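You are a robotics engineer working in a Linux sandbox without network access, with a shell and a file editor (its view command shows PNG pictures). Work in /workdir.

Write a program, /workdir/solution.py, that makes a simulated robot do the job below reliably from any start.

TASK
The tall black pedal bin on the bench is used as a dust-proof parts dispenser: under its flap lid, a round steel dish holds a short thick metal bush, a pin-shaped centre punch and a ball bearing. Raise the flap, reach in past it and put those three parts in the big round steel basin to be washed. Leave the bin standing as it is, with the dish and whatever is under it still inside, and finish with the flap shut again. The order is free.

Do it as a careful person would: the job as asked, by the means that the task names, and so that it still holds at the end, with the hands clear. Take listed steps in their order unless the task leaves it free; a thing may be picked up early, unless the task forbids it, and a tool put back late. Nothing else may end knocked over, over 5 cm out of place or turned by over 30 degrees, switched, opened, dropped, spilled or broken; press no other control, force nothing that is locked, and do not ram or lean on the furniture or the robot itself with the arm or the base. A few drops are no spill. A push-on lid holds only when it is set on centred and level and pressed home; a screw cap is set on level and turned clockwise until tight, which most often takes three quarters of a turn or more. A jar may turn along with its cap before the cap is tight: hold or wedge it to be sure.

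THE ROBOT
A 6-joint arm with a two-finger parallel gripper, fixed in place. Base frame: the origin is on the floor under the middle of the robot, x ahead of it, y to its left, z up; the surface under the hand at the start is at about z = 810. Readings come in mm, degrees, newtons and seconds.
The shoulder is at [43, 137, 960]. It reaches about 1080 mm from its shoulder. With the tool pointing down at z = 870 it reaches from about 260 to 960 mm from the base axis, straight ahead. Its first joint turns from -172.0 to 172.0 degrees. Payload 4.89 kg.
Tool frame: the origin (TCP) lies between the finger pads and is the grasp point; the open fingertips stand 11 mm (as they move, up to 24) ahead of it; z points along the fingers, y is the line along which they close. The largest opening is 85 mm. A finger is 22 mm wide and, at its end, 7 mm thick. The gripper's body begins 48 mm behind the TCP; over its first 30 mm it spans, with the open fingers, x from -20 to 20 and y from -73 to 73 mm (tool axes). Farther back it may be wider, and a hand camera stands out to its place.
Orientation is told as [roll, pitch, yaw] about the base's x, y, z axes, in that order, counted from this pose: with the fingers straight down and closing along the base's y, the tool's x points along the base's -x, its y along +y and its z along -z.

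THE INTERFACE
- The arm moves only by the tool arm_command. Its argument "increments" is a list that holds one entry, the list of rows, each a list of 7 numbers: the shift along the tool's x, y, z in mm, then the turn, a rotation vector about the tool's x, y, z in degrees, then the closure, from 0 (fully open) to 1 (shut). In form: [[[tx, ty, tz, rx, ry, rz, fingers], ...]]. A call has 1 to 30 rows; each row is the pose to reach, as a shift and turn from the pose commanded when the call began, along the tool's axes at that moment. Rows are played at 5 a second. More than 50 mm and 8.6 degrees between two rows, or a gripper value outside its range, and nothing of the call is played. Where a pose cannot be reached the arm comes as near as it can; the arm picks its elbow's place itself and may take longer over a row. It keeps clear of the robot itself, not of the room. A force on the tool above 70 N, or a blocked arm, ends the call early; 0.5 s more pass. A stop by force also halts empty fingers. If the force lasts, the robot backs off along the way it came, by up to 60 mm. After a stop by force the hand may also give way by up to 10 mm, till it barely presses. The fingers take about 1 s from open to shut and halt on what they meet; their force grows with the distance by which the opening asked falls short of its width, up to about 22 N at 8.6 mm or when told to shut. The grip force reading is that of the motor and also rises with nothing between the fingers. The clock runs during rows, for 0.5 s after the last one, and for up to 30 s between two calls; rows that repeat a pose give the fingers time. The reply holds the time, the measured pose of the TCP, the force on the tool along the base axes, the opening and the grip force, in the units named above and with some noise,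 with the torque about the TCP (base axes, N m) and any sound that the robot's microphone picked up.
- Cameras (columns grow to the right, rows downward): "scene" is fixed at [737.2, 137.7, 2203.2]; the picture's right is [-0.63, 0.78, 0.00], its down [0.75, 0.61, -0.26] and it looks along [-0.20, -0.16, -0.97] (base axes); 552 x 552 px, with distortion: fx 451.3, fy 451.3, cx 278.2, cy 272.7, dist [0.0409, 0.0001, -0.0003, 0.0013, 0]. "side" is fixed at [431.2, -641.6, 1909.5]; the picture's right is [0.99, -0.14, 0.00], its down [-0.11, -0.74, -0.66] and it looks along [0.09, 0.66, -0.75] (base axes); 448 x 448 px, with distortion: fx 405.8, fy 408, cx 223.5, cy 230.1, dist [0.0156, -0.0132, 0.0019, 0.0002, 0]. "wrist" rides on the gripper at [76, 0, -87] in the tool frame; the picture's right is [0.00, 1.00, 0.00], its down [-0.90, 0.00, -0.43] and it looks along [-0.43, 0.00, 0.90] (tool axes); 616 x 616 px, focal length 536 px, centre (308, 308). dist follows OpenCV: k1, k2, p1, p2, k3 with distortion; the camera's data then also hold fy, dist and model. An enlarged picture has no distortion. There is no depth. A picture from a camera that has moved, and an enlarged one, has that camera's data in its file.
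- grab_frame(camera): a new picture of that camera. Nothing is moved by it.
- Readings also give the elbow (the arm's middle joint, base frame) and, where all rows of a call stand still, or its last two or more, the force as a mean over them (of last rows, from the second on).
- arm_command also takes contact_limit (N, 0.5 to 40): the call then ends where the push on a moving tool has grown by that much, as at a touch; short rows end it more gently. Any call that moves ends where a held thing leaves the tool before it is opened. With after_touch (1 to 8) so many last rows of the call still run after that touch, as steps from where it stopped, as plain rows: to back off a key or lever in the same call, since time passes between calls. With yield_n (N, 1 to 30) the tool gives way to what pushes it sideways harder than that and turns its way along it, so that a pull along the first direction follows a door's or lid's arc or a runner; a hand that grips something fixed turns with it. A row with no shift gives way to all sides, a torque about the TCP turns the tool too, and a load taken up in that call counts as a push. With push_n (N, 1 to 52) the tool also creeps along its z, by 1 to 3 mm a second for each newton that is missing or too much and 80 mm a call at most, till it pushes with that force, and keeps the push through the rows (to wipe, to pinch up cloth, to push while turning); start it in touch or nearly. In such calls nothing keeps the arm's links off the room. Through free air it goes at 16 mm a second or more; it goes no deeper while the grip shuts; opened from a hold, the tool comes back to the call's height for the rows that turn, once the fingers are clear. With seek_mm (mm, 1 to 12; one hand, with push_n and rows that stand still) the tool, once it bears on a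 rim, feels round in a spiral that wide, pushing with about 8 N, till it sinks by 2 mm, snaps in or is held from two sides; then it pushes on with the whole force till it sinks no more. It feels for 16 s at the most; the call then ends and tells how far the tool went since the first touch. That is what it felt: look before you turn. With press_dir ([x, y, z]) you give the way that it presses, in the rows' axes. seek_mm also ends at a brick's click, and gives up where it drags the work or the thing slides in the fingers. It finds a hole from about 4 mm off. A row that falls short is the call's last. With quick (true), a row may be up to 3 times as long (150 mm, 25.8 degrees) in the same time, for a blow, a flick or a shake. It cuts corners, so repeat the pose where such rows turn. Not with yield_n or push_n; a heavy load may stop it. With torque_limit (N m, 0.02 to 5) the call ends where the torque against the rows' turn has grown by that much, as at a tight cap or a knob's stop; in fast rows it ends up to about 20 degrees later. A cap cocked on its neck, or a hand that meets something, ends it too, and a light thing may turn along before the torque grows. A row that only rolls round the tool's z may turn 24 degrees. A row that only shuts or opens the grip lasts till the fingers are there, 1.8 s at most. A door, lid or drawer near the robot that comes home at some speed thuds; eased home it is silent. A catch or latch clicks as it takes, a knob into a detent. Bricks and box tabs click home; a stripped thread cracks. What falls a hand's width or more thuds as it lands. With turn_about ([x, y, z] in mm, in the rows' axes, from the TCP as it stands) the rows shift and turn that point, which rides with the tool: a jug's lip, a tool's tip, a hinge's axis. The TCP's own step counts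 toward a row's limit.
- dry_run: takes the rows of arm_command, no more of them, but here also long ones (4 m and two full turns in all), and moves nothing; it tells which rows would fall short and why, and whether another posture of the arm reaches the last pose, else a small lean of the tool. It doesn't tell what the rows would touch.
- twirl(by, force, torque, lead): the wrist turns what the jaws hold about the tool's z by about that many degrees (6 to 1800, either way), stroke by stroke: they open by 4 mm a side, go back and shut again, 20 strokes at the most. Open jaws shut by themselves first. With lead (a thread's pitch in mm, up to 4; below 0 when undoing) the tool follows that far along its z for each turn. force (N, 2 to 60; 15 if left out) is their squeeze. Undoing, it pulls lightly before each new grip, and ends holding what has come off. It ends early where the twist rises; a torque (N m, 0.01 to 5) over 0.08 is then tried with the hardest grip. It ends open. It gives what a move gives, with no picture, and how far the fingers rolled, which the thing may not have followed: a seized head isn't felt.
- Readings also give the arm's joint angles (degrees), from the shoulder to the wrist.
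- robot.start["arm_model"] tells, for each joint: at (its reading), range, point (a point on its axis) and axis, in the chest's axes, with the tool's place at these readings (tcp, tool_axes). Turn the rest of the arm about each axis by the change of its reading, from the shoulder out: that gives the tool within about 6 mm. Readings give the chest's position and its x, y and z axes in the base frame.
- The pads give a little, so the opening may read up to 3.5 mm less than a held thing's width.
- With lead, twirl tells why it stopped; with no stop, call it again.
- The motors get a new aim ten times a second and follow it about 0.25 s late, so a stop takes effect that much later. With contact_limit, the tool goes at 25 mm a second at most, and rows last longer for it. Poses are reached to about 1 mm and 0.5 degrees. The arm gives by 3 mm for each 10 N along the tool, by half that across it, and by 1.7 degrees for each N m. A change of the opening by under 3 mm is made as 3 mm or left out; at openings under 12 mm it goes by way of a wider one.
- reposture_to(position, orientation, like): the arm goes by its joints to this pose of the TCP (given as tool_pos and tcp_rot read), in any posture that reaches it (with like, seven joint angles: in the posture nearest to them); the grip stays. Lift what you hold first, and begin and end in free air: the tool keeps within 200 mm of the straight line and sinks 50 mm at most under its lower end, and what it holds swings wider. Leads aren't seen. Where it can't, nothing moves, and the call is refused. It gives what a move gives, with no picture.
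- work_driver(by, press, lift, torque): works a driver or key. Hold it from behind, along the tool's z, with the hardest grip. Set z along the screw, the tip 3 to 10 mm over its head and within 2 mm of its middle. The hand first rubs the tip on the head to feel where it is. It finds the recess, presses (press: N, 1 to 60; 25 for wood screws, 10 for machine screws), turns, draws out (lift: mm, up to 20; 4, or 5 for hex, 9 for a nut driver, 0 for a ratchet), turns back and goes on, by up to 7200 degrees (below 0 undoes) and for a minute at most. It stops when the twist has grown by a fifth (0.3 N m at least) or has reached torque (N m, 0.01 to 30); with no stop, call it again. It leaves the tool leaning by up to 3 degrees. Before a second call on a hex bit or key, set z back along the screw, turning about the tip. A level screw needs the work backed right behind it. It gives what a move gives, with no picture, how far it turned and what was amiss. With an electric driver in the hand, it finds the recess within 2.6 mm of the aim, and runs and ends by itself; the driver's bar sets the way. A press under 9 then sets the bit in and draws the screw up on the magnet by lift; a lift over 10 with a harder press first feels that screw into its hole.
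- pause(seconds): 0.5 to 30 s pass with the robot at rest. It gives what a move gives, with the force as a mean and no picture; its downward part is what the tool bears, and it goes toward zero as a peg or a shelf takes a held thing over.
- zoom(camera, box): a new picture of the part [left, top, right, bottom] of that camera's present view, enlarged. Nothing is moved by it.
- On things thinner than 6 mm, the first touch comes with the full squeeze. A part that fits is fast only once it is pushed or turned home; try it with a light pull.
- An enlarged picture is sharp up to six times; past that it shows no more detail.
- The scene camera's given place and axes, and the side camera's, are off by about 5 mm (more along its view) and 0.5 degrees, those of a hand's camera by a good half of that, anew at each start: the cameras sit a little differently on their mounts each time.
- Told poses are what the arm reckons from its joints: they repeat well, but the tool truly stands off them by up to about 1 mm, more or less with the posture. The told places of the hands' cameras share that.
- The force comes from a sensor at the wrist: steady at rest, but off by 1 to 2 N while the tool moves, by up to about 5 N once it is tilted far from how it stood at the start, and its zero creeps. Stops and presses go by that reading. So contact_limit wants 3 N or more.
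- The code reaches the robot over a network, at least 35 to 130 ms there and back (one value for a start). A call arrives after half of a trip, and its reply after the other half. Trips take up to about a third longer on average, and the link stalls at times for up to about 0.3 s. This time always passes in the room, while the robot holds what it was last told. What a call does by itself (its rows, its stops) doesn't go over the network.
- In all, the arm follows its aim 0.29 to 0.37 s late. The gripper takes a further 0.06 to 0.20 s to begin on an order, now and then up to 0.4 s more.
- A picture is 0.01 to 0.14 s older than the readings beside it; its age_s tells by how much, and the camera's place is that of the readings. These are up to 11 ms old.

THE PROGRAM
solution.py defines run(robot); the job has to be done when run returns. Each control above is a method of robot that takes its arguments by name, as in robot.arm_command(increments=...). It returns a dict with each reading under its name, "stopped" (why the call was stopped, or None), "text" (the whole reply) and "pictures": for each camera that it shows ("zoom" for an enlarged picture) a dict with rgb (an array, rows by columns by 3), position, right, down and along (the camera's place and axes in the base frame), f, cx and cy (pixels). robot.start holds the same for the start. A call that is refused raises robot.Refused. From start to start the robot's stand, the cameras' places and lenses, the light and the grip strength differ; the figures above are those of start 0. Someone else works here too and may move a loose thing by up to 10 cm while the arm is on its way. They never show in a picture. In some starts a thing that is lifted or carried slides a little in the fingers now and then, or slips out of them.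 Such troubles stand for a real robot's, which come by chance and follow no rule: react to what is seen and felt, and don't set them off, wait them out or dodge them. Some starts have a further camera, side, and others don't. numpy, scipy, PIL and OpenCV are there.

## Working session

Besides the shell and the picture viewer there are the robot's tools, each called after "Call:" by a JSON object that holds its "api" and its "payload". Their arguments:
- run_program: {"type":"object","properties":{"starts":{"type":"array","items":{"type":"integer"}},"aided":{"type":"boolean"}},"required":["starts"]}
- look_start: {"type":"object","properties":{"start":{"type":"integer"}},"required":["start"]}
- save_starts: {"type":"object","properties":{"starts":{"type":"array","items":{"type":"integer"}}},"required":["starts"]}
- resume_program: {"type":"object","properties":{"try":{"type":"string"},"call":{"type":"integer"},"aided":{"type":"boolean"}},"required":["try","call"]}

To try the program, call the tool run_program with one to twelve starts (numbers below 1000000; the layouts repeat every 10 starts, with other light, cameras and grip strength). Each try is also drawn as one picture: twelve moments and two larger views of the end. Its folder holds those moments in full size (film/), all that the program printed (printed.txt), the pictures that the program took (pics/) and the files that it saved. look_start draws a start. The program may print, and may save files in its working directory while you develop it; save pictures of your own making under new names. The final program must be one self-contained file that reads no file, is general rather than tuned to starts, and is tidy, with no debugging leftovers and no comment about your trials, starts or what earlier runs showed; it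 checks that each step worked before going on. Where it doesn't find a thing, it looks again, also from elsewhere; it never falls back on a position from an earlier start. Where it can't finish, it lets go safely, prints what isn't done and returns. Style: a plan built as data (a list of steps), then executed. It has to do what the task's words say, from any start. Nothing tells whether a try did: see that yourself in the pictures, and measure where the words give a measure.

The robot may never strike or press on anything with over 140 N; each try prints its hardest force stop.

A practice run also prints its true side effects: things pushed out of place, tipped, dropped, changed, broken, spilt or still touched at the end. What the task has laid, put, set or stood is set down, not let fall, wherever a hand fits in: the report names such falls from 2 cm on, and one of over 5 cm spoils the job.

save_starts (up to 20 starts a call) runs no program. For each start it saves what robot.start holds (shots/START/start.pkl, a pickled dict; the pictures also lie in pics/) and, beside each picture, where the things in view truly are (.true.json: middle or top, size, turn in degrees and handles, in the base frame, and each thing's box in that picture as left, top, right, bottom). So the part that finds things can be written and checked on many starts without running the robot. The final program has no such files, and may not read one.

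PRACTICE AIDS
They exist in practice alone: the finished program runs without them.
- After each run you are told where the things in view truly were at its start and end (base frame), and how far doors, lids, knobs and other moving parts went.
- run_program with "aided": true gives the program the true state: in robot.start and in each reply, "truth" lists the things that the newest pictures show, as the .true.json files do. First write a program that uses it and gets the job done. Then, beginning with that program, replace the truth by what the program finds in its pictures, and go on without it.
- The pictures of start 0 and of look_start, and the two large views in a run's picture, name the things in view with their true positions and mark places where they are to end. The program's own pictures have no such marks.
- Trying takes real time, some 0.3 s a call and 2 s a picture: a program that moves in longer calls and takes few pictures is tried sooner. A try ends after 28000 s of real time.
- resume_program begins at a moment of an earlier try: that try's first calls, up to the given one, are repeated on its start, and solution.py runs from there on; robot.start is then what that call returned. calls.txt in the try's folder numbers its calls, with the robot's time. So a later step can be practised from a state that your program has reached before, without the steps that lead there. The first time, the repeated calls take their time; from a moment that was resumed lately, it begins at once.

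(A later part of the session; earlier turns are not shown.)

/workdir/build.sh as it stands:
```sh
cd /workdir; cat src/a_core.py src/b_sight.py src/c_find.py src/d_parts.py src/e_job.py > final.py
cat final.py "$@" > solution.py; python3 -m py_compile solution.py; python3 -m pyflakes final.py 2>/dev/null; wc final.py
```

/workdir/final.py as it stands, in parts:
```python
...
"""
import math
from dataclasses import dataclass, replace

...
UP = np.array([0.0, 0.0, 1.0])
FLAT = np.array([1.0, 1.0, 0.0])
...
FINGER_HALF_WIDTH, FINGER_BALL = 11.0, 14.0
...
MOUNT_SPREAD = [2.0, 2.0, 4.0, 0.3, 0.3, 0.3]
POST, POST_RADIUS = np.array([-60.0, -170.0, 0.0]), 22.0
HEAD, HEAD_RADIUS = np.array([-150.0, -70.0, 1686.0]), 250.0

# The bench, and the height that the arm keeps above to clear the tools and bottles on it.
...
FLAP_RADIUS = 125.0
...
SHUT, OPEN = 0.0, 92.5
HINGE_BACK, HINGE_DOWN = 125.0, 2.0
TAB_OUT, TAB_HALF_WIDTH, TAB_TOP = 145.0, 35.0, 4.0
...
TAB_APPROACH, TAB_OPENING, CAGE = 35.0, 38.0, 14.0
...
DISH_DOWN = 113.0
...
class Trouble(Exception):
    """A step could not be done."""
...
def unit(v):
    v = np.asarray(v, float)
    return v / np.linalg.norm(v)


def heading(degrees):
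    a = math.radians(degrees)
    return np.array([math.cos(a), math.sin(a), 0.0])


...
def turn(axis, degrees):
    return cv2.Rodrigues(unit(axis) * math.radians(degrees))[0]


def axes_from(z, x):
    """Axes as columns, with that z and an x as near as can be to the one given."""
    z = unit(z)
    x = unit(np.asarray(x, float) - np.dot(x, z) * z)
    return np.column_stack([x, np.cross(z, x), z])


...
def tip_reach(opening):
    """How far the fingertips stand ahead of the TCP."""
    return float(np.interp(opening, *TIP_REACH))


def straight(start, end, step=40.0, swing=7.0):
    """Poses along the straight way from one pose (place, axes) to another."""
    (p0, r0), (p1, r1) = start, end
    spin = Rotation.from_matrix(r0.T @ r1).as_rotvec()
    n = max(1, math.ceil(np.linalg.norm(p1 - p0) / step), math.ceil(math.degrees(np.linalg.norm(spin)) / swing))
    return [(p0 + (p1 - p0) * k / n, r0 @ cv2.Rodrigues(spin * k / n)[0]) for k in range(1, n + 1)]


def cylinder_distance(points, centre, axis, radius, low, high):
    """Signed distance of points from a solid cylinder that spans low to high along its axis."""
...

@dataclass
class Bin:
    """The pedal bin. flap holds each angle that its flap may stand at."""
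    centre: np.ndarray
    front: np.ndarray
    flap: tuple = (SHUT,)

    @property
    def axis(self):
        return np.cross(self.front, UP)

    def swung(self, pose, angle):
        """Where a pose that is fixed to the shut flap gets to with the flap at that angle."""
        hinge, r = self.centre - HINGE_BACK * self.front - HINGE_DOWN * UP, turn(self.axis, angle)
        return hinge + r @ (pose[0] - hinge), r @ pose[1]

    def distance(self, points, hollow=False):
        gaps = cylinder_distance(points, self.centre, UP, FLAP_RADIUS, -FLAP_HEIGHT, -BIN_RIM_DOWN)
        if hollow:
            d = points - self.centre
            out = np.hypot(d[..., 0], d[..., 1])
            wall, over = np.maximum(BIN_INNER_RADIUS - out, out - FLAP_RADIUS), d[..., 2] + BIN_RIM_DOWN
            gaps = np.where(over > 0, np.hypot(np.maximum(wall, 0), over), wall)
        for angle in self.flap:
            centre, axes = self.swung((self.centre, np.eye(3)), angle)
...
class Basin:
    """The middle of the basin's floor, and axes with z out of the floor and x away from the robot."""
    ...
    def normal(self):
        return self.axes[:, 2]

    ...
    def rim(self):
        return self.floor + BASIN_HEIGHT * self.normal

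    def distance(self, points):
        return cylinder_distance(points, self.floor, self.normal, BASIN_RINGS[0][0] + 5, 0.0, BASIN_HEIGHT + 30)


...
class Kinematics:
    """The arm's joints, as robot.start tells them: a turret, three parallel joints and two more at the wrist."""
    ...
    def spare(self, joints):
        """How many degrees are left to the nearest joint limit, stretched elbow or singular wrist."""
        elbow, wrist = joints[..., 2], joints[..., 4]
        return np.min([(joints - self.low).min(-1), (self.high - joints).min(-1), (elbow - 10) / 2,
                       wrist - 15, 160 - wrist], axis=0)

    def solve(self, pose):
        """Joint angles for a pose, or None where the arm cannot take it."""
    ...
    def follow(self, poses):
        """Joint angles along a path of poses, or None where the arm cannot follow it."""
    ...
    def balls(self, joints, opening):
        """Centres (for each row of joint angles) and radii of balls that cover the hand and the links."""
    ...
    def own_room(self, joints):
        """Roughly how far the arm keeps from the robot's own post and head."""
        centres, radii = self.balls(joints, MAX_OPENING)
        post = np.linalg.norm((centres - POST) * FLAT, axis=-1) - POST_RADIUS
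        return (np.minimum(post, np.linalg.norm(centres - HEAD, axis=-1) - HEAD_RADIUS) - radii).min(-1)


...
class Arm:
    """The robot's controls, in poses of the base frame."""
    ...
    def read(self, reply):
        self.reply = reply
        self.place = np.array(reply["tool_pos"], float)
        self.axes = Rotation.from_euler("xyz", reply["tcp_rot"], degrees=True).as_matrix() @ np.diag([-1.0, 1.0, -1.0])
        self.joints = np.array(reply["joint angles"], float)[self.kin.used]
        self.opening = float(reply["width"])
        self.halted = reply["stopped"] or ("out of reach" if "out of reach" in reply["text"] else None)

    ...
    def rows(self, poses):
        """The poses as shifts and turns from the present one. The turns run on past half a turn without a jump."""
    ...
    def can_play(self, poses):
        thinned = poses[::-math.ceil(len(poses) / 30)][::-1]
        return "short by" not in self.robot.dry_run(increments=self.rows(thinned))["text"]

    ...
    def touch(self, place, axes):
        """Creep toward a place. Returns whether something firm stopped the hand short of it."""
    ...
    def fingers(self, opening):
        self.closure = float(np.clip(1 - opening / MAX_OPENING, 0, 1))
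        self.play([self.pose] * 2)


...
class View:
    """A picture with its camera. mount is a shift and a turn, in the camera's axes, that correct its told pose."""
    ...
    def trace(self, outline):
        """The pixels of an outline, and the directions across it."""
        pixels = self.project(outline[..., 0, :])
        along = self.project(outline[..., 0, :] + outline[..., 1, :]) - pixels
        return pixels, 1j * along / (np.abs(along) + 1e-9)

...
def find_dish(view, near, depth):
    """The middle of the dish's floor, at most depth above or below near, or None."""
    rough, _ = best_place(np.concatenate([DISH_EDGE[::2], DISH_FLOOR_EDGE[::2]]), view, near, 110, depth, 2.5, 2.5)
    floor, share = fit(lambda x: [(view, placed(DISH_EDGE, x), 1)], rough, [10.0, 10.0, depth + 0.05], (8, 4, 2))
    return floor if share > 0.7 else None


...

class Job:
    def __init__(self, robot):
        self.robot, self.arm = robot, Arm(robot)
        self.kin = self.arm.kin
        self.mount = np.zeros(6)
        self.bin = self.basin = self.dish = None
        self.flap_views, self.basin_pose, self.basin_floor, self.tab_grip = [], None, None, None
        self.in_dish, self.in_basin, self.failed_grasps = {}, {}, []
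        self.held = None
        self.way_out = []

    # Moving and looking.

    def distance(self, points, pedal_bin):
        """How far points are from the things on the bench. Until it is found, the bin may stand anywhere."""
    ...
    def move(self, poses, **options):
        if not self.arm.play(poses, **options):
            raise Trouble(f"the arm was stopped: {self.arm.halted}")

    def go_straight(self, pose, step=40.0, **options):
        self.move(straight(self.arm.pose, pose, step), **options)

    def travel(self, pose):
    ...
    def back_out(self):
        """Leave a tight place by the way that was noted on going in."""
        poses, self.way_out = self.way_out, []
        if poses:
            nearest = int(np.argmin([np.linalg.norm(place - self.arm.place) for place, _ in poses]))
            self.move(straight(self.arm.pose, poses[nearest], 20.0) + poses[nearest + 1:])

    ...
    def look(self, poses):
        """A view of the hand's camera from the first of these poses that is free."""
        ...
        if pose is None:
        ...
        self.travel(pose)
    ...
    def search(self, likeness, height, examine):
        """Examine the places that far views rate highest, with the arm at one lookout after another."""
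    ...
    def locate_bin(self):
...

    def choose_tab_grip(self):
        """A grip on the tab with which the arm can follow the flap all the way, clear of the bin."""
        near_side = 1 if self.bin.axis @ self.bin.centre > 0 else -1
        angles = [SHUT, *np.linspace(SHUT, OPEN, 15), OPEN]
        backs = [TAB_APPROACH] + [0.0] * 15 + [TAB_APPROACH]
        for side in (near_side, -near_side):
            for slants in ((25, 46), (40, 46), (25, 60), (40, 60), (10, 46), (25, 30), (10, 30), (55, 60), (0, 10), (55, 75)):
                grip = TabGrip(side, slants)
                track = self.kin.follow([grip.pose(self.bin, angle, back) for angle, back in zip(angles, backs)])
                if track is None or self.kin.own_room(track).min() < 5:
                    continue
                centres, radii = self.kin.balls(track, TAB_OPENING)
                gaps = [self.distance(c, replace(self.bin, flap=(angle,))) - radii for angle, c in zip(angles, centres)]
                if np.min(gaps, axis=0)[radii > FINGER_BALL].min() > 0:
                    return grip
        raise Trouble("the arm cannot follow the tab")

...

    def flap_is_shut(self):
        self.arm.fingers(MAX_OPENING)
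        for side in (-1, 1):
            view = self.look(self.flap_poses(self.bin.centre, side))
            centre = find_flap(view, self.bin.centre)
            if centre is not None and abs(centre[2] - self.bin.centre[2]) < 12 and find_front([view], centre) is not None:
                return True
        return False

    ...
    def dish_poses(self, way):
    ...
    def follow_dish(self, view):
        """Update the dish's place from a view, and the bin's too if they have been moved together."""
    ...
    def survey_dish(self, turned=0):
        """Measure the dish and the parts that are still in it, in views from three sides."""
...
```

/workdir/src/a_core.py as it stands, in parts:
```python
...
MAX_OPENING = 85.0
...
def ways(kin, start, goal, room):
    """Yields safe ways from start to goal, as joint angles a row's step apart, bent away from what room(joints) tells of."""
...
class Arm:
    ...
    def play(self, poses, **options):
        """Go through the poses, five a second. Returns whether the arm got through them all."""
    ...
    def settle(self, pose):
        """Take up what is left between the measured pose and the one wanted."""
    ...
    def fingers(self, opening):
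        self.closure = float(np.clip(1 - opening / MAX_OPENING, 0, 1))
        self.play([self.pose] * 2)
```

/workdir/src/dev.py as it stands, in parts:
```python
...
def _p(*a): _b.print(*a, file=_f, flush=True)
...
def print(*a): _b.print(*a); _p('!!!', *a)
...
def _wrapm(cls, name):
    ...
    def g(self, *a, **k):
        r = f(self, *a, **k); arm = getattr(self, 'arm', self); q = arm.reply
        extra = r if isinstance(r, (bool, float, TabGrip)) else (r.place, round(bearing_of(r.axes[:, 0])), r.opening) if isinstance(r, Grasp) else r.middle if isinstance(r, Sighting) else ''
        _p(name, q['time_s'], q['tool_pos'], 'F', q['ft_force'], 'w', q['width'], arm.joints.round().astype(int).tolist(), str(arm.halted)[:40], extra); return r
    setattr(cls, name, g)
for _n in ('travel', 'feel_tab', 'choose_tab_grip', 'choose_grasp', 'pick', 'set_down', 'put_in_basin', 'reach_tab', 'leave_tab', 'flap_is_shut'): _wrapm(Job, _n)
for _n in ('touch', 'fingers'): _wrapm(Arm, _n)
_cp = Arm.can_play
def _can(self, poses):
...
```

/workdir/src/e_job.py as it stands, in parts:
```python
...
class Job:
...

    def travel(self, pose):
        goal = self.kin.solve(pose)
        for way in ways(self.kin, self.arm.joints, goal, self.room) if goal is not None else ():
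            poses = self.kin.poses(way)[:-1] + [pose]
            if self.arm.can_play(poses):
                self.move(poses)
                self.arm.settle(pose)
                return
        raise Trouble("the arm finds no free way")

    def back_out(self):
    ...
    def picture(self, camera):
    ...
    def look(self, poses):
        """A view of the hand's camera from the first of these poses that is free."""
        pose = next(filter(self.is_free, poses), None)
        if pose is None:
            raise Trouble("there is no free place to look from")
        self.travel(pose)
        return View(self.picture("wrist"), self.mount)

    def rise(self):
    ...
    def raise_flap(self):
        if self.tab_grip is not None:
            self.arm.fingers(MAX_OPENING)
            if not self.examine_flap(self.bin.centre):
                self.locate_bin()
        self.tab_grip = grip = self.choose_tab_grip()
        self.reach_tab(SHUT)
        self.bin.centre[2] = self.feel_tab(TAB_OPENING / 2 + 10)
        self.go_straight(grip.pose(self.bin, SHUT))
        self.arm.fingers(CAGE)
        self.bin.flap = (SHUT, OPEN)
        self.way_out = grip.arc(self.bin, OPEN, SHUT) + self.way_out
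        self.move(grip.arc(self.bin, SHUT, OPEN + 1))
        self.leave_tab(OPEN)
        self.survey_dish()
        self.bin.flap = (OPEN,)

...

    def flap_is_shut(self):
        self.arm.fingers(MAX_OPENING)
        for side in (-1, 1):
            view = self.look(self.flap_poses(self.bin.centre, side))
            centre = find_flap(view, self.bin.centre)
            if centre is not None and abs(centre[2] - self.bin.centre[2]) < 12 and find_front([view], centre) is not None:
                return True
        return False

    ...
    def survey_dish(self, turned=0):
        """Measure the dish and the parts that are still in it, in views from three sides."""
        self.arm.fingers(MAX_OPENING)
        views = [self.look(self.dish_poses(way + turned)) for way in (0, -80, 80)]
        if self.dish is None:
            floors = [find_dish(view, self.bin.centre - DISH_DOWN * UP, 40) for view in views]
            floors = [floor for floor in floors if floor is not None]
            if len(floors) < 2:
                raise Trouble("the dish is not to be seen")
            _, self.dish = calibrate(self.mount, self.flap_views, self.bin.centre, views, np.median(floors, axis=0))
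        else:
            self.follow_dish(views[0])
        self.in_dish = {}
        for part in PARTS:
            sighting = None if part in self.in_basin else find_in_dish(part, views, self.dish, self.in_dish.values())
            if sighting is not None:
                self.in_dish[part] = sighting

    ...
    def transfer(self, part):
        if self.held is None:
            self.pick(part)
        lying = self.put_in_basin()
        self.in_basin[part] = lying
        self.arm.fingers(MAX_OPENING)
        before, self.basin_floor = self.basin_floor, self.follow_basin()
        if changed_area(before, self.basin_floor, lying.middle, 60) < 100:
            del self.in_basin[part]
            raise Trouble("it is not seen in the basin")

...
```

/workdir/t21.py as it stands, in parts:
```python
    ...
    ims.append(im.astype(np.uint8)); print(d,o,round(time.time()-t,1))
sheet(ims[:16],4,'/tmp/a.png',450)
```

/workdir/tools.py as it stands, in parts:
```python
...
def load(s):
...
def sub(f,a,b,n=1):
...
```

```bash
cd /workdir && python - <<'E'
from tools import sub
sub('src/a_core.py','np.array([-150.0, -70.0, 1686.0]), 250.0','np.array([-150.0, -70.0, 1686.0]), 262.0')
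sub('src/a_core.py','''return "short by" not in self.robot.dry_run(increments=self.rows(thinned))["text"]''','''return "fall short" not in self.robot.dry_run(increments=self.rows(thinned))["text"]''')
sub('src/a_core.py','import math\n','import itertools\nimport math\n')
s=open('src/e_job.py').read()
a=s.index('@dataclass\nclass TabGrip'); b=s.index('class Job:')
s=s[:a]+'''@dataclass
class TabGrip:
    """The fingers above and below the tab, coming in from one of its ends at a slant that changes as the flap rises."""
    side: int
    slants: tuple

    def slant(self, angle):
        return float(np.interp(angle, (SHUT, 0.8 * OPEN, OPEN), self.slants))

    def pose(self, pedal_bin, angle, back=0.0):
        axes = turn(UP, self.side * self.slant(angle)) @ axes_from(-pedal_bin.front, -self.side * pedal_bin.axis)
        out = FLAP_RADIUS + 5.5 + 9 * math.sin(math.radians(self.slant(angle)))
        tips = pedal_bin.centre + pedal_bin.front * out - self.side * pedal_bin.axis * 17
        return pedal_bin.swung((tips - (tip_reach(CAGE) + back) * axes[:, 2], axes), angle)

    def arc(self, pedal_bin, first, last):
        poses = [self.pose(pedal_bin, angle) for angle in np.linspace(first, last, 2 + int(abs(last - first) / 3.5))]
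        return [pose for a, b in zip(poses, poses[1:]) for pose in straight(a, b, swing=5.0)]

    def angle_at(self, pedal_bin, place):
        return min(np.arange(SHUT, OPEN + 1, 0.5), key=lambda angle: np.linalg.norm(self.pose(pedal_bin, angle)[0] - place))


'''+s[b:]
a=s.index('    def choose_tab_grip'); b=s.index('    def flap_is_shut')
s=s[:a]+'''    def tab_room(self, grip, angle, back):
        """How far the arm keeps from the things round it, from itself and from its limits, at one station of the arc."""
        joints = self.kin.solve(grip.pose(self.bin, angle, back))
        if joints is None:
            return -100.0
        centres, radii = self.kin.balls(joints, TAB_OPENING)
        gaps = self.distance(centres[0], replace(self.bin, flap=(angle,))) - radii
        return min(gaps[radii > FINGER_BALL].min(), self.kin.own_room(joints)[0], 3 * self.kin.spare(joints))

    def tab_grips(self):
        """The grips on the tab with which the arm can follow the flap all the way, those with the most room first."""
        stations = [(SHUT, TAB_APPROACH), *((angle, 0.0) for angle in np.linspace(SHUT, OPEN, 16)), (OPEN, TAB_APPROACH)]
        slants, rated = range(10, 61, 5), []
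        for side in (1, -1):
            table = [[self.tab_room(TabGrip(side, (slant,) * 3), *station) for slant in slants] for station in stations]
            for knots in itertools.product(slants, repeat=3):
                grip = TabGrip(side, knots)
                room = min(np.interp(grip.slant(angle), slants, row) for (angle, _), row in zip(stations, table))
                if room > 0:
                    rated.append((min(room, 25.0) - 0.1 * np.abs(np.diff(knots)).sum(), grip))
        return [grip for _, grip in sorted(rated, key=lambda r: -r[0])]

    def approach_tab(self, angle):
        self.arm.fingers(TAB_OPENING)
        self.travel(self.tab_grip.pose(self.bin, angle, TAB_APPROACH))

    def choose_tab_grip(self):
        """Bring the hand before the tab in a grip whose whole arc the robot accepts."""
        for grip in self.tab_grips()[:60:6]:
            self.tab_grip = grip
            self.approach_tab(SHUT)
            if self.arm.can_play([*grip.arc(self.bin, SHUT, OPEN + 1), grip.pose(self.bin, OPEN, TAB_APPROACH)]):
                return
        raise Trouble("the arm cannot follow the tab")

    def reach_tab(self, angle):
        self.way_out = [self.arm.pose]
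        self.go_straight(self.tab_grip.pose(self.bin, angle), contact_limit=5.0)

    def feel_tab(self, depth):
        """Press lightly on the tab from above. Returns the height of its middle."""
        place, axes = self.tab_grip.pose(self.bin, SHUT)
        if not self.arm.touch(place - depth * UP, axes):
            raise Trouble("the fingers do not find the tab")
        return self.arm.place[2] + self.arm.opening / 2 - TAB_TOP

    def cage_tab(self):
        self.arm.fingers(CAGE)
        self.caged, self.bin.flap = True, (SHUT, OPEN)

    def swing_flap(self, angle):
        self.move(self.tab_grip.arc(self.bin, self.tab_grip.angle_at(self.bin, self.arm.place), angle))

    def leave_tab(self, angle):
        self.caged, self.way_out = False, [self.tab_grip.pose(self.bin, angle, TAB_APPROACH)]
        self.go_straight(self.tab_grip.pose(self.bin, angle))
        self.arm.fingers(TAB_OPENING)
        self.back_out()

    def ease_flap_home(self):
        """Lower the caged flap, slowly at the last, and feel that it lies on the rim."""
        self.swing_flap(SHUT + 4)
        self.caged = False
        gap = self.feel_tab(CAGE / 2 + 4) - self.bin.centre[2]
        self.leave_tab(SHUT + math.degrees(gap / (HINGE_BACK + TAB_OUT)))
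        if gap > 3:
            raise Trouble("the flap does not come down onto the rim")
        self.bin.flap = (SHUT,)

    def raise_flap(self):
        if self.tab_grip is not None and not self.flap_is_open():
            self.locate_bin()
        if self.bin.flap == (SHUT,):
            self.choose_tab_grip()
            self.reach_tab(SHUT)
            self.bin.centre[2] = self.feel_tab(TAB_OPENING / 2 + 10)
            self.go_straight(self.tab_grip.pose(self.bin, SHUT))
            self.cage_tab()
            self.swing_flap(OPEN + 1)
            self.leave_tab(OPEN)
        self.survey_dish()
        self.bin.flap = (OPEN,)

    def shut_flap(self):
        if self.tab_grip is None:
            return
        if self.bin.flap == (OPEN,):
            self.follow_dish(self.look(self.dish_poses(0)))
        elif self.flap_is_shut():
            return
        self.bin.flap = (SHUT, OPEN)
        self.approach_tab(OPEN)
        self.reach_tab(OPEN)
        self.arm.fingers(0)
        if not 2 < self.arm.opening < 10:
            self.arm.fingers(TAB_OPENING)
            raise Trouble("the tab is not between the fingers")
        self.cage_tab()
        self.ease_flap_home()
        if not self.flap_is_shut():
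            raise Trouble("the flap is not seen to be shut")

    def flap_is_open(self):
        return self.bin.flap != (SHUT,) and find_dish(self.look(self.dish_poses(0)), self.bin.centre - DISH_DOWN * UP, 40) is not None

'''+s[b:]
s=s.replace('''        self.held = None
        self.way_out = []
''','''        self.held, self.caged = None, False
        self.way_out = []
''')
s=s.replace('''            self.held = None
        self.back_out()

    def let_go''','''            self.held = None
        if self.caged:
            self.ease_flap_home()
        self.back_out()

    def let_go''')
open('src/e_job.py','w').write(s)
sub('src/dev.py',"extra = r if","extra = self.tab_grip if name == 'choose_tab_grip' else r if")
E
sh build.sh src/dev.py; cat > t20.py <<'E'
from final import *
import tools,time
np.set_printoptions(precision=0,suppress=True,linewidth=200)
class R: pass
for s,c,f,bf in ((0,(480,-310,1161),(0,1,0),(841,260,854)),(1,(523,15,1161),(-.707,.707,0),(375,674,854)),(2,(430,-360,1161),(0,1,0),(791,212,854))):
    r=R(); r.start=tools.load(s)
    j=Job(r); j.bin=Bin(np.array(c,float),unit(f)); j.basin=Basin(np.array(bf,float),np.eye(3))
    t=time.time(); g=j.tab_grips(); print(len(g),round(time.time()-t,1),[(x.side,x.slants) for x in g[:60:6]])
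    g=g[0]; arc=g.arc(j.bin,0,OPEN+1); tr=j.kin.follow(arc); print(len(arc),j.kin.own_room(tr),j.kin.spare(np.array(tr)).min())
    print([round(j.tab_room(g,a,b)) for a,b in [(0,35),(0,0),(30,0),(60,0),(75,0),(92.5,0),(92.5,35)]])
E
python t20.py
```

```text
 1336  7420 62178 final.py
462 0.5 [(1, (40, 25, 40)), (1, (35, 25, 45)), (1, (30, 30, 45)), (1, (35, 20, 45)), (1, (35, 30, 35)), (1, (30, 25, 35)), (1, (25, 30, 35)), (1, (45, 10, 45)), (1, (30, 35, 35)), (1, (45, 25, 35))]
27 [26. 27. 33. 43. 54. 64. 73. 80. 85. 88. 83. 74. 65. 56. 47. 39. 32. 28. 24. 23. 25. 27. 28. 31. 36. 42. 52.] 15.22576651810418
[24, 24, 29, 28, 26, 29, 35]
258 0.5 [(1, (25, 60, 60)), (1, (25, 50, 50)), (1, (25, 45, 45)), (1, (35, 40, 40)), (1, (25, 50, 35)), (1, (25, 45, 35)), (1, (35, 35, 50)), (1, (25, 40, 50)), (1, (35, 45, 35)), (1, (25, 35, 45))]
27 [  2.  15.  42.  75. 100. 114. 128. 136. 130. 107.  86.  68.  53.  42.  34.  30.  29.  25.  25.  24.  26.  28.  32.  37.  41.  44.  50.] 12.24151559788504
[13, 15, 29, 28, 28, 29, 50]
245 0.5 [(1, (15, 15, 45)), (1, (20, 15, 50)), (1, (30, 15, 45)), (1, (15, 20, 50)), (1, (30, 20, 50)), (1, (15, 15, 55)), (1, (30, 20, 55)), (1, (35, 20, 55)), (1, (20, 25, 40)), (1, (35, 15, 55))]
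32 [37. 25. 24. 29. 39. 49. 58. 65. 70. 74. 72. 63. 54. 46. 39. 32. 27. 24. 23. 25. 30. 30. 29. 29. 29. 29. 30. 32. 34. 37. 41. 46.] 13.619736247620466
[24, 24, 27, 26, 27, 30, 29]
```

```bash
cd /workdir && python - <<'E'
from tools import sub
sub('src/e_job.py',"np.linspace(SHUT, OPEN, 16)), (OPEN","np.linspace(SHUT, OPEN, 26)), (OPEN")
sub('src/e_job.py','''                room = min(np.interp(grip.slant(angle), slants, row) for (angle, _), row in zip(stations, table))
                if room > 0:
                    rated.append((min(room, 25.0) - 0.1 * np.abs(np.diff(knots)).sum(), grip))
        return [grip for _, grip in sorted(rated, key=lambda r: -r[0])]
''','''                rooms = np.array([np.interp(grip.slant(angle), slants, row) for (angle, _), row in zip(stations, table)])
                if rooms.min() > 0:
                    rated.append((np.exp(-rooms / 6).sum() + 0.005 * np.abs(np.diff(knots)).sum(), grip))
        return [grip for _, grip in sorted(rated, key=lambda r: r[0])]
''')
E
sh build.sh src/dev.py; python t20.py
```

```text
 1336  7421 62203 final.py
462 0.9 [(1, (35, 25, 40)), (1, (35, 30, 35)), (1, (45, 25, 40)), (1, (45, 30, 35)), (1, (30, 25, 45)), (1, (45, 25, 45)), (1, (25, 30, 40)), (1, (35, 20, 45)), (1, (45, 30, 45)), (1, (30, 35, 40))]
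27 [27. 22. 24. 31. 41. 51. 60. 67. 73. 78. 78. 71. 62. 54. 46. 39. 32. 28. 24. 24. 25. 27. 28. 31. 36. 42. 52.] 15.22576651810418
[24, 24, 29, 28, 26, 29, 35]
258 0.8 [(1, (35, 55, 55)), (1, (35, 50, 55)), (1, (35, 40, 45)), (1, (35, 40, 50)), (1, (35, 40, 55)), (1, (35, 30, 45)), (1, (35, 30, 55)), (1, (35, 20, 35)), (1, (35, 20, 50)), (1, (35, 15, 40))]
27 [ 34.  76. 113. 122. 130. 136. 130. 126. 124. 102.  82.  66.  52.  42.  34.  31.  28.  24.  24.  22.  24.  26.  31.  37.  41.  45.  54.] 6.381079130022272
[8, 7, 29, 27, 26, 29, 56]
238 0.8 [(1, (15, 15, 45)), (1, (15, 15, 50)), (1, (25, 15, 50)), (1, (30, 15, 50)), (1, (35, 10, 45)), (1, (30, 10, 40)), (1, (15, 15, 55)), (1, (20, 10, 55)), (1, (30, 20, 50)), (1, (35, 20, 40))]
32 [37. 25. 24. 29. 39. 49. 58. 65. 70. 74. 72. 63. 54. 46. 39. 32. 27. 24. 23. 25. 30. 30. 29. 29. 29. 29. 30. 32. 34. 37. 41. 46.] 13.619736247620466
[24, 24, 27, 26, 27, 30, 29]
```

```bash
cd /workdir && cat > src/probe2.py <<'E'


# DEV
def run(robot):
    import re, pickle
    arm = Arm(robot); kin = arm.kin; q0 = arm.joints; rng = np.random.default_rng(0); out = []
    def first_bad(track):
        t = robot.dry_run(increments=arm.rows(kin.poses(track)))['text']
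        m = re.search(r'\(row (\d+): ([^;]*); short by ([\d.]+) mm and ([\d.]+)', t)
        return (int(m[1]) - 1, m[2], float(m[3]), float(m[4])) if m else None
    for k in range(260):
        tur, el = rng.uniform(-115, 80), rng.uniform(25, 155)
        a = np.array([tur, 25, el, el + 25, 90, q0[5]])
        b = a.copy(); b[1] = -45; b[3] = el - 45
        lead = np.linspace(q0, a, 9)[1:]
        sweep = np.linspace(a, b, 23)[1:]
        try:
            r = first_bad(np.r_[lead, sweep])
            if r is None: out.append((b, 'none')); continue
            if r[0] < 10: continue
            i = r[0] - 8
            fine = np.linspace(sweep[i - 2], sweep[i], 15)
            r2 = first_bad(np.r_[lead, np.linspace(a, fine[0], 8)[1:], fine])
            if r2 and r2[0] >= 15: out.append((fine[r2[0] - 15], r2[1], r2[2], r2[3]))
        except robot.Refused as e:
            pass
    pickle.dump(out, open('head.pkl', 'wb')); print(len(out), {o[1] for o in out})
E
sh build.sh src/probe2.py; head -8 runs/013_start28/calls.txt
```

```text
 1336  7421 62203 final.py
1 1.3 s arm_command
2 1.5 s grab_frame
3 1.6 s grab_frame
4 7.4 s dry_run
5 9.4 s arm_command
6 9.5 s grab_frame
7 11.6 s grab_frame
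8 11.7 s grab_frame
```

Call:
{"api": "resume_program", "payload": {"try": "013_start28", "call": 1}}

```text
start 28: the program ran to its end; ended at 52 s after 370 calls; force stops 0; side effects: none; picture: runs/017_start28/film.png
truly, at the start (base frame, mm): pedal bin lid middle [430.0, -359.0, 1173.0], turned to -0.0 degrees (shut 0.0, open 94.0); steel basin middle [783.0, 212.0, 904.0], turned -90.0 degrees; parts brush middle [786.0, 132.0, 914.0], turned -106.0 degrees; float bowl middle [725.0, 167.0, 856.0], turned -70.0 degrees; carburettor middle [747.0, 265.0, 892.0], turned 0.0 degrees; choke lever middle [779.0, 288.0, 918.0], turned to -0.0 degrees (shut 0.0, open 60.0)
truly, at the end (base frame, mm): pedal bin lid middle [430.0, -359.0, 1173.0], turned to -0.0 degrees (shut 0.0, open 94.0); steel basin middle [783.0, 212.0, 904.0], turned -90.0 degrees
truly, parts that move: pedal bin lid turns from 0 (shut) to 94 (open) degrees: -0 at the start, -0 to -0 on the way, -0 at the end; choke lever turns from 0 (shut) to 60 (open) degrees: -0 at the start, -0 to -0 on the way, -0 at the end
248 {"the arm would meet the robot's body", 'none'}
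```

```bash
cd /workdir && cat > t23.py <<'E'
from final import *
import tools,pickle
np.set_printoptions(precision=0,suppress=True,linewidth=220)
kin=Kinematics(tools.load(2))
D=[d for d in pickle.load(open('runs/017_start28/head.pkl','rb')) if d[1]!='none']
print(len(D))
Q=np.array([d[0] for d in D])
own=kin.own_room(Q)
o=np.argsort(Q[:,0])
import matplotlib; matplotlib.use('Agg')
import matplotlib.pyplot as plt
f,ax=plt.subplots(1,2,figsize=(16,7))
s=ax[0].scatter(Q[:,0],Q[:,2],c=own,cmap='coolwarm',vmin=-60,vmax=60); plt.colorbar(s)
for q,w in zip(Q,own): ax[0].text(q[0],q[2],'%d'%w,fontsize=7)
s=ax[1].scatter(Q[:,0],Q[:,2],c=Q[:,1]); plt.colorbar(s)
for q in Q: ax[1].text(q[0],q[2],'%d'%q[1],fontsize=7)
plt.tight_layout(); plt.savefig('/tmp/a.png')
E
python t23.py
```

```text
107Traceback (most recent call last):
  File "/workdir/t23.py", line 10, in <module>
    import matplotlib; matplotlib.use('Agg')
    ^^^^^^^^^^^^^^^^^
ModuleNotFoundError: No module named 'matplotlib'
```

```bash
cd /workdir && cat > t23.py <<'E'
from final import *
import tools,pickle
np.set_printoptions(precision=0,suppress=True,linewidth=220)
kin=Kinematics(tools.load(2))
A=pickle.load(open('runs/017_start28/head.pkl','rb'))
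D=[d for d in A if d[1]!='none']
Q=np.array([d[0] for d in D]); N=np.array([d[0] for d in A if d[1]=='none'])
c,r=kin.balls(Q,85.)
post=np.linalg.norm((c-POST)*FLAT,axis=-1)-POST_RADIUS-r; head=np.linalg.norm(c-HEAD,axis=-1)-HEAD_RADIUS-r
for i in np.argsort(Q[:,0]): print(Q[i,:3].round().astype(int),'post %d(%d) head %d(%d)'%(post[i].min(),post[i].argmin(),head[i].min(),head[i].argmin()),end=' | ' if i%2 else '\n')
print(); print('free to -45:',[(int(q[0]),int(q[2])) for q in N[np.argsort(N[:,0])]])
E
python t23.py
```

```text
[-107  -12  117] post 0(30) head 89(27) | [-107  -11  120] post 0(30) head 85(34)
[-107   15   50] post -1(27) head 19(28)
[-107   -6  132] post 0(30) head 63(34)
[-101   18   34] post 19(34) head 19(28)
[-99   0  71] post 28(28) head 12(28) | [-98  -2  76] post 30(29) head 18(28)
[-91   1  62] post 51(28) head 11(28) | [-88  -1  66] post 59(28) head 13(28)
[-82 -19  76] post 68(21) head -30(21) | [-80 -20  75] post 66(21) head -41(21) | [-65 -42  45] post 326(7) head 1(21) | [-53 -40  49] post 262(21) head -65(21)
[-53 -40  49] post 257(21) head -69(21)
[-52 -45 154] post 117(21) head 193(34) | [-48 -43 154] post 123(21) head 175(34) | [-38 -44 154] post 135(21) head 161(34)
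[-20 -45 154] post 134(30) head 134(34)
[  6 -43 154] post 89(28) head 94(34) | [  8 -38  71] post 84(29) head -130(31)
[  9 -35  60] post 81(29) head -165(31)
[ 16 -30  50] post 54(34) head -185(31) | [ 16 -35  66] post 62(28) head -132(31)
[ 17 -36  73] post 60(28) head -109(31)
[ 19 -36  76] post 54(27) head -94(31) | [ 21 -28  50] post 34(34) head -160(31) | [ 21 -35  68] post 49(34) head -125(31) | [ 24 -40  85] post 41(27) head -68(31) | [ 24 -23  47] post 21(34) head -130(30) | [ 25 -17  27] post 30(34) head -164(30) | [ 27 -27  61] post 13(34) head -96(30) | [ 27 -22  48] post 13(34) head -116(30)
[ 28 -35  93] post 25(34) head -8(29)
[ 30 -31 136] post 6(34) head 31(34)
[ 31 -18  36] post 17(34) head -125(30)
[ 32 -27  82] post -3(34) head -12(28)
[ 33 -25  90] post -5(34) head 12(27) | [ 33 -25  92] post -5(34) head 12(34)
[ 36 -22  65] post -8(34) head -40(29) | [ 37 -20  47] post -3(34) head -97(30) | [ 37 -21 141] post -8(34) head 8(34) | [ 38 -21  56] post -10(34) head -68(29) | [ 39 -20  97] post -5(34) head 5(33) | [ 40 -20  54] post -10(34) head -68(29) | [ 41 -20  67] post -9(34) head -21(28)
[ 41 -19  88] post -7(34) head 2(33) | [ 41 -20 145] post -10(34) head 3(33) | [ 43 -18  98] post -5(34) head 0(33)
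[ 44 -19 144] post -8(34) head 0(33) | [ 44 -18 103] post -6(34) head 0(33)
[ 44 -13  25] post 27(34) head -120(30)
[ 45 -18 106] post -4(34) head 0(33) | [ 45 -19 153] post -10(34) head 0(33) | [ 45 -18  77] post -8(34) head 0(33) | [ 45 -18 101] post -5(34) head -1(33) | [ 45 -19  48] post -11(34) head -79(29) | [ 46 -18 113] post -6(34) head -1(33) | [ 47 -17 110] post -4(34) head -3(33)
[ 48 -17 123] post -5(34) head -3(33)
[ 49 -15  34] post 12(34) head -107(18)
[ 50 -17  80] post -6(34) head -4(33)
[ 50 -18  44] post -13(34) head -100(18) | [ 51 -17 132] post -7(34) head -5(33)
[ 52 -14  29] post 16(34) head -127(18) | [ 53 -17  57] post -8(34) head -38(29)
[ 53 -16  95] post -2(34) head -7(33) | [ 53 -16 116] post -2(34) head -7(33) | [ 54 -15  33] post 9(34) head -123(18)
[ 54 -16 107] post -3(34) head -8(33) | [ 55 -16  86] post -3(34) head -8(33) | [ 56 -15  33] post 9(34) head -129(18)
[ 56 -16  36] post 0(34) head -126(18) | [ 57 -16  91] post -3(34) head -9(33)
[ 58 -17  54] post -10(34) head -49(29)
[ 59 -16 132] post -3(34) head -9(33)
[ 59 -14  31] post 12(34) head -138(18)
[ 60 -16 101] post -3(34) head -10(33)
[ 60 -17 150] post -10(34) head -9(33) | [ 60 -15  36] post 2(34) head -130(18)
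[ 63 -16 125] post -2(34) head -11(33)
[ 63 -16  87] post -2(34) head -11(33)
[ 63 -17  42] post -8(34) head -132(18) | [ 65 -18  45] post -10(34) head -124(18) | [ 66 -17 122] post -4(34) head -10(33) | [ 66 -18 151] post -10(34) head -9(33)
[ 66 -15  34] post 11(34) head -146(18) | [ 67 -17  72] post -3(34) head -10(33)
[ 68 -17  75] post -2(34) head -10(33) | [ 69 -17  59] post -4(34) head -48(18)
[ 69 -17  51] post -1(34) head -88(18)
[ 69 -17  41] post -4(34) head -145(18) | [ 69 -17  46] post -1(34) head -115(18) | [ 70 -16  85] post 2(34) head -11(33)
[ 72 -16 118] post 6(34) head -11(33)
[ 72 -16  73] post 6(34) head -11(33)
[ 73 -15  34] post 12(34) head -161(18)
[ 73 -15  98] post 13(34) head -13(33) | [ 75 -15 112] post 14(34) head -12(33)
[ 75 -15  39] post 17(33) head -139(18)
[ 76 -15 102] post 16(33) head -13(33) | [ 76 -15 152] post 15(33) head -13(33) | [ 76 -14 100] post 17(33) head -14(33) | [ 76 -15 149] post 14(33) head -13(33) | [ 76 -14  99] post 16(33) head -13(33)
[ 77 -14 134] post 15(33) head -13(33)
[ 79 -13  71] post 13(33) head -14(33)
[ 79 -14 153] post 10(33) head -14(33)

free to -45: [(-102, 119), (-102, 133), (-101, 125), (-99, 109), (-99, 138), (-98, 133), (-97, 100), (-96, 100), (-93, 106), (-92, 119), (-91, 146), (-88, 118), (-87, 116), (-87, 112), (-85, 151), (-83, 139), (-82, 139), (-81, 101), (-80, 112), (-79, 151), (-79, 150), (-77, 137), (-77, 40), (-77, 93), (-76, 130), (-76, 107), (-76, 147), (-75, 146), (-72, 34), (-71, 97), (-70, 106), (-70, 115), (-70, 31), (-69, 122), (-66, 99), (-66, 146), (-64, 56), (-63, 132), (-63, 95), (-62, 137), (-61, 116), (-58, 78), (-57, 124), (-57, 61), (-56, 112), (-56, 79), (-49, 44), (-48, 64), (-48, 56), (-47, 80), (-44, 99), (-44, 79), (-44, 67), (-43, 38), (-40, 80), (-40, 67), (-38, 85),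 (-38, 34), (-38, 140), (-37, 143), (-36, 50), (-35, 143), (-35, 25), (-34, 104), (-34, 120), (-34, 132), (-32, 101), (-31, 76), (-31, 134), (-29, 125), (-29, 149), (-28, 146), (-27, 128), (-26, 76), (-24, 62), (-22, 80), (-22, 58), (-21, 55), (-20, 79), (-20, 140), (-20, 86), (-19, 151), (-18, 46), (-17, 80), (-17, 121), (-17, 48), (-16, 122), (-16, 131), (-16, 127), (-15, 28), (-13, 80), (-12, 36), (-12, 65), (-12, 71), (-11, 54), (-11, 127), (-11, 134), (-11, 130), (-9, 39), (-8, 146), (-8, 104), (-7, 49), (-7, 102), (-6, 75), (-5, 100), (-4, 87), (-4, 153), (-4, 132), (-3, 37), (-3, 66), (-2, 98), (-2, 94), (-2, 103), (-1, 49), (0, 97), (0, 41), (0, 115), (0, 68), (2, 91), (3, 119), (4, 74), (4, 34), (4, 28), (5, 74), (6, 101), (7, 145), (9, 112), (10, 119), (12, 143), (15, 149), (15, 109), (16, 123), (18, 132), (18, 109), (19, 143), (20, 101), (23, 127), (23, 146), (23, 134), (24, 142), (24, 108)]
```

```bash
cd /workdir && cat > t23.py <<'E'
from final import *
import tools,pickle
np.set_printoptions(precision=0,suppress=True,linewidth=220)
kin=Kinematics(tools.load(2))
A=pickle.load(open('runs/017_start28/head.pkl','rb'))
Q=np.array([d[0] for d in A if d[1]!='none' and d[0][1]>-42.5 or d[1]!='none' and d[0][2]<100]); N=np.array([d[0] for d in A if d[1]=='none'])
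Q=np.r_[Q,[[-85,-8,70,82,47,-84]]*3]
# free configs
F=[]
for q in np.r_[Q[:-3],N]:
    for s in np.arange(q[1]+3,25,3.): F.append([q[0],s,q[2],q[2]+s,90,q[5]])
F=np.array(F)
c,r=kin.balls(Q,85.); cf,_=kin.balls(F,85.)
def d(x,c):
    post=cylinder_distance(c,np.array([x[0],x[1],0]),UP,x[2],0,x[5])
    head=np.linalg.norm(c-x[3:6],axis=-1)-x[6]
    return (post-r).min(-1),(head-r).min(-1)
def res(x): return np.r_[np.minimum(*d(x,c))+2,np.minimum(np.minimum(*d(x,cf)),0)*.5]
rng=np.random.default_rng(0); out=[]
for k in range(12):
    x0=np.r_[-60,-170,22,-50,-170,1600,100]+np.r_[0,0,0,rng.normal(0,40,4)]
    f=least_squares(res,x0,loss='soft_l1',f_scale=4); out.append((f.cost,f.x)); print(round(f.cost),f.x)
x=min(out,key=lambda o:o[0])[1]
p,h=d(x,c)
for i in np.argsort(Q[:,0]):
    if h[i]<p[i] or abs(p[i])>8: print(Q[i,:3].round().astype(int),'post %d head %d'%(p[i],h[i]),end=' | ')
print(np.minimum(*d(x,cf)).min())
E
python t23.py
```

```text
4041 [ -81. -182.   39.  -71. -172. 1579.  117.]
4041 [ -81. -182.   39.  -70. -171. 1579.  116.]
4041 [ -81. -182.   39.  -70. -171. 1579.  116.]
4041 [ -81. -182.   39.  -70. -171. 1579.  116.]
4041 [ -81. -182.   39.  -70. -171. 1579.  116.]
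4041 [ -81. -182.   39.  -70. -171. 1579.  116.]
4048 [ -81. -182.   39.  -63. -168. 1573.  109.]
4041 [ -81. -182.   39.  -70. -171. 1579.  116.]
4041 [ -81. -182.   39.  -70. -171. 1579.  116.]
4041 [ -81. -182.   39.  -70. -171. 1579.  116.]
4041 [ -81. -182.   39.  -70. -171. 1579.  116.]
4048 [ -81. -182.   39.  -63. -168. 1573.  109.]
[-101   18   34] post 21 head -2 | [-99   0  71] post 28 head -2 | [-98  -2  76] post 31 head 7 | [-91   1  62] post 56 head 1 | [-88  -1  66] post 63 head 6 | [-85  -8  70] post 73 head 0 | [-85  -8  70] post 73 head 0 | [-85  -8  70] post 73 head 0 | [-82 -19  76] post 70 head -16 | [-80 -20  75] post 71 head -17 | [-65 -42  45] post 329 head 244 | [-53 -40  49] post 272 head 183 | [-53 -40  49] post 267 head 177 | [  8 -38  71] post 77 head 3 | [  9 -35  60] post 71 head -7 | [ 16 -30  50] post 37 head -22 | [ 16 -35  66] post 43 head -8 | [ 17 -36  73] post 44 head 0 | [ 19 -36  76] post 36 head 5 | [ 21 -28  50] post 19 head -24 | [ 21 -35  68] post 26 head -10 | [ 24 -40  85] post 27 head 16 | [ 24 -23  47] post 12 head -10 | [ 25 -17  27] post 28 head -19 | [ 27 -22  48] post 6 head -5 | [ 30 -31 136] post -14 head 84 | [ 31 -18  36] post 16 head -7 | [ 32 -27  82] post -17 head 51 | [ 33 -25  90] post -16 head 62 | [ 33 -25  92] post -15 head 61 | [ 36 -22  65] post -13 head 33 | [ 37 -21 141] post -12 head 52 | [ 38 -21  56] post -13 head 17 | [ 40 -20  54] post -11 head 18 | [ 41 -20  67] post -9 head 45 | [ 41 -20 145] post -10 head 48 | [ 44 -13  25] post 31 head -2 | [ 45 -19 153] post -8 head 46 | [ 45 -19  48] post -9 head 10 | [ 49 -15  34] post 16 head 3 | [ 50 -18  44] post -9 head 0 | [ 52 -14  29] post 21 head -1 | [ 54 -15  33] post 15 head 0 | [ 56 -15  33] post 15 head -1 | [ 56 -16  36] post 5 head -2 | [ 59 -14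  31] post 18 head 0 | [ 60 -15  36] post 9 head 0 | [ 66 -15  34] post 18 head 1 | [ 69 -17  41] post 3 head 1 | [ 70 -16  85] post 9 head 48 | [ 72 -16 118] post 8 head 49 | [ 72 -16  73] post 8 head 49 | [ 73 -15  34] post 12 head 1 | [ 73 -15  98] post 10 head 49 | -14.16380720451916
```

```bash
cd /workdir && python - <<'E'
from tools import sub
sub('src/a_core.py','''POST, POST_RADIUS = np.array([-60.0, -170.0, 0.0]), 22.0
HEAD, HEAD_RADIUS = np.array([-150.0, -70.0, 1686.0]), 262.0
''','''HEAD, HEAD_RADIUS, POST_RADIUS = np.array([-62.0, -170.0, 1574.0]), 110.0, 28.0
''')
sub('src/a_core.py','''        post = np.linalg.norm((centres - POST) * FLAT, axis=-1) - POST_RADIUS
''','''        post = cylinder_distance(centres, HEAD, UP, POST_RADIUS, -HEAD[2], 0.0)
''')
E
sh build.sh src/dev.py; python t20.py; python - <<'E'
from final import *
import tools
kin=Kinematics(tools.load(2)); b = Bin(np.array([429.5, -358.9, 1161.8]), heading(90.5))
for s in (15,25,34,40,43,46):
    print(s,kin.own_room(kin.follow([TabGrip(1,(s,)*3).pose(b,a) for a in np.linspace(51,84,12)])).round())
E
```

```text
 1335  7414 62167 final.py
385 0.7 [(1, (40, 40, 40)), (1, (40, 35, 35)), (1, (45, 45, 40)), (1, (35, 40, 35)), (1, (25, 30, 40)), (1, (45, 45, 35)), (1, (35, 45, 40)), (1, (30, 30, 45)), (1, (40, 45, 45)), (1, (35, 30, 45))]
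27 [115. 132. 135. 136. 136. 136. 136. 136. 134. 132. 129. 124. 104.  87.  72.  60.  51.  45.  41.  34.  29.  28.  26.  26.  30.  34.  43.] 15.22576651810418
[24, 24, 29, 29, 28, 29, 30]
258 0.7 [(1, (30, 40, 40)), (1, (30, 40, 45)), (1, (25, 45, 45)), (1, (30, 40, 50)), (1, (25, 25, 35)), (1, (30, 50, 55)), (1, (30, 25, 40)), (1, (30, 30, 55)), (1, (25, 45, 55)), (1, (25, 40, 55))]
27 [ 42.  56.  72.  82.  89. 100. 109. 117. 125. 129. 132. 123. 109.  97.  89.  84.  84.  80.  78.  78.  77.  80.  82.  88.  95. 105. 114.] 9.8029621465339
[21, 24, 29, 29, 29, 29, 33]
147 0.7 [(1, (25, 25, 40)), (1, (20, 25, 40)), (1, (15, 15, 45)), (1, (25, 25, 45)), (1, (35, 20, 45)), (1, (35, 15, 40)), (1, (15, 25, 45)), (1, (20, 30, 40)), (1, (10, 15, 45)), (1, (20, 30, 45))]
27 [116. 135. 136. 137. 136. 136. 137. 135. 133. 130. 126. 105.  87.  72.  60.  52.  46.  37.  31.  29.  26.  23.  21.  22.  24.  29.  42.] 10.042722280938648
[24, 24, 28, 28, 24, 29, 13]
15 [79. 71. 63. 58. 52. 48. 45. 46. 46. 50. 58. 74.]
25 [61. 53. 48. 42. 35. 30. 29. 26. 25. 28. 32. 39.]
34 [39. 29. 22. 18. 17. 17. 13. 11. 12. 11. 14. 21.]
40 [31. 19. 10.  5.  3.  5.  6.  3.  2.  5.  5. 10.]
43 [29. 16.  6. -0. -3. -2.  1.  0. -1.  1.  2.  5.]
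46 [27. 14.  4. -4. -7. -7. -2. -2. -4. -3. -1.  2.]
```

```bash
cd /workdir && python - <<'E'
from tools import sub
sub('src/e_job.py','''    def travel(self, pose):
        goal = self.kin.solve(pose)
        for way in ways(self.kin, self.arm.joints, goal, self.room) if goal is not None else ():
            poses = self.kin.poses(way)[:-1] + [pose]
            if self.arm.can_play(poses):
                self.move(poses)
                self.arm.settle(pose)
                return
        raise Trouble("the arm finds no free way")
''','''    def try_travel(self, pose):
        """Go to a pose by a free way that the robot accepts. Returns whether there was one."""
        goal = self.kin.solve(pose)
        for way in ways(self.kin, self.arm.joints, goal, self.room) if goal is not None else ():
            poses = self.kin.poses(way)[:-1] + [pose]
            if self.arm.can_play(poses):
                self.move(poses)
                self.arm.settle(pose)
                return True
        return False

    def travel(self, pose):
        if not self.try_travel(pose):
            raise Trouble("the arm finds no free way")
''')
sub('src/e_job.py','''        """A view of the hand's camera from the first of these poses that is free."""
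        pose = next(filter(self.is_free, poses), None)
        if pose is None:
            raise Trouble("there is no free place to look from")
        self.travel(pose)
        return View(self.picture("wrist"), self.mount)
''','''        """A view of the hand's camera from the first of these poses that the arm can get to."""
        if not self.held:
            self.arm.fingers(MAX_OPENING)
        if not any(map(self.try_travel, filter(self.is_free, poses))):
            raise Trouble("there is no free place to look from")
        return View(self.picture("wrist"), self.mount)
''')
sub('src/e_job.py','''    def approach_tab(self, angle):
        self.arm.fingers(TAB_OPENING)
        self.travel(self.tab_grip.pose(self.bin, angle, TAB_APPROACH))

    def choose_tab_grip(self):
        """Bring the hand before the tab in a grip whose whole arc the robot accepts."""
        for grip in self.tab_grips()[:60:6]:
            self.tab_grip = grip
            self.approach_tab(SHUT)
            if self.arm.can_play([*grip.arc(self.bin, SHUT, OPEN + 1), grip.pose(self.bin, OPEN, TAB_APPROACH)]):
                return
        raise Trouble("the arm cannot follow the tab")
''','''    def choose_tab_grip(self):
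        """Bring the hand before the tab, in a grip whose whole arc the robot accepts. Returns the grip."""
        self.arm.fingers(TAB_OPENING)
        for grip in self.tab_grips()[:60:6]:
            first, last = (grip.pose(self.bin, angle, TAB_APPROACH) for angle in (SHUT, OPEN))
            if self.try_travel(first) and self.arm.can_play([*grip.arc(self.bin, SHUT, OPEN + 1), last]):
                return grip
        raise Trouble("the arm cannot follow the tab")
''')
sub('src/e_job.py','''            self.choose_tab_grip()
''','''            self.tab_grip = self.choose_tab_grip()
''')
sub('src/e_job.py','''        self.approach_tab(OPEN)
''','''        self.arm.fingers(TAB_OPENING)
        self.travel(self.tab_grip.pose(self.bin, OPEN, TAB_APPROACH))
''')
sub('src/e_job.py','''    def flap_is_shut(self):
        self.arm.fingers(MAX_OPENING)
''','''    def flap_is_shut(self):
''')
sub('src/e_job.py','''        self.arm.fingers(MAX_OPENING)
        views = [self.look(self.dish_poses''','''        views = [self.look(self.dish_poses''')
sub('src/e_job.py','''        self.in_basin[part] = lying
        self.arm.fingers(MAX_OPENING)
''','''        self.in_basin[part] = lying
''')
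sub('src/a_core.py','''        self.closure = float(np.clip(1 - opening / MAX_OPENING, 0, 1))
        self.play([self.pose] * 2)
''','''        before, self.closure = self.closure, float(np.clip(1 - opening / MAX_OPENING, 0, 1))
        if self.closure != before:
            self.play([self.pose] * 2)
''')
sub('src/dev.py',"extra = self.tab_grip if name == 'choose_tab_grip' else r if","extra = r if")
sub('src/dev.py',"('travel', ","('try_travel', ")
sub('src/dev.py',"_cp = Arm.can_play","""_sd = Job.set_down
def _set(self, pose, hover, highest):
    t = Arm.touch
    def touch(arm, *a):
        r = t(arm, *a); _p('   REST', self.held.sighting.part.name, 'above plan by %.1f' % ((pose[0] - arm.place) @ pose[1][:, 2]), 'w', arm.opening); return r
    Arm.touch = touch
    try: return _sd(self, pose, hover, highest)
    finally: Arm.touch = t
Job.set_down = _set
_cp = Arm.can_play""")
E
sh build.sh src/dev.py; cat > summ.py <<'E'
import sys,glob,re
for d in sorted(glob.glob(f'runs/{sys.argv[1]}_start*'),key=lambda d:int(d.split('start')[1])):
    try: t=open(d+'/trace.txt').read()
    except FileNotFoundError: continue
    sc={p:re.findall(r'find_part %s .* ([\d.]+)\n'%p,t) for p in ('bush','ball bearing','centre punch')}
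    print(d[5:],re.findall(r'slants=(\(.*?\))',t)[:1],'rest',re.findall(r'above plan by (\S+)',t),'area',re.findall(r'changed_area (\d+)',t),'sc',[' '.join(v) for v in sc.values()],'tab',[round(float(x),1) for x in re.findall(r'feel_tab .* ([\d.]+)\n',t)],'ref',t.count('REFUSED'),re.findall(r'SOUND (.*)',t),re.findall(r'!!! (.*)',t)[:-1])
E
```

```text
 1335  7455 62382 final.py
```

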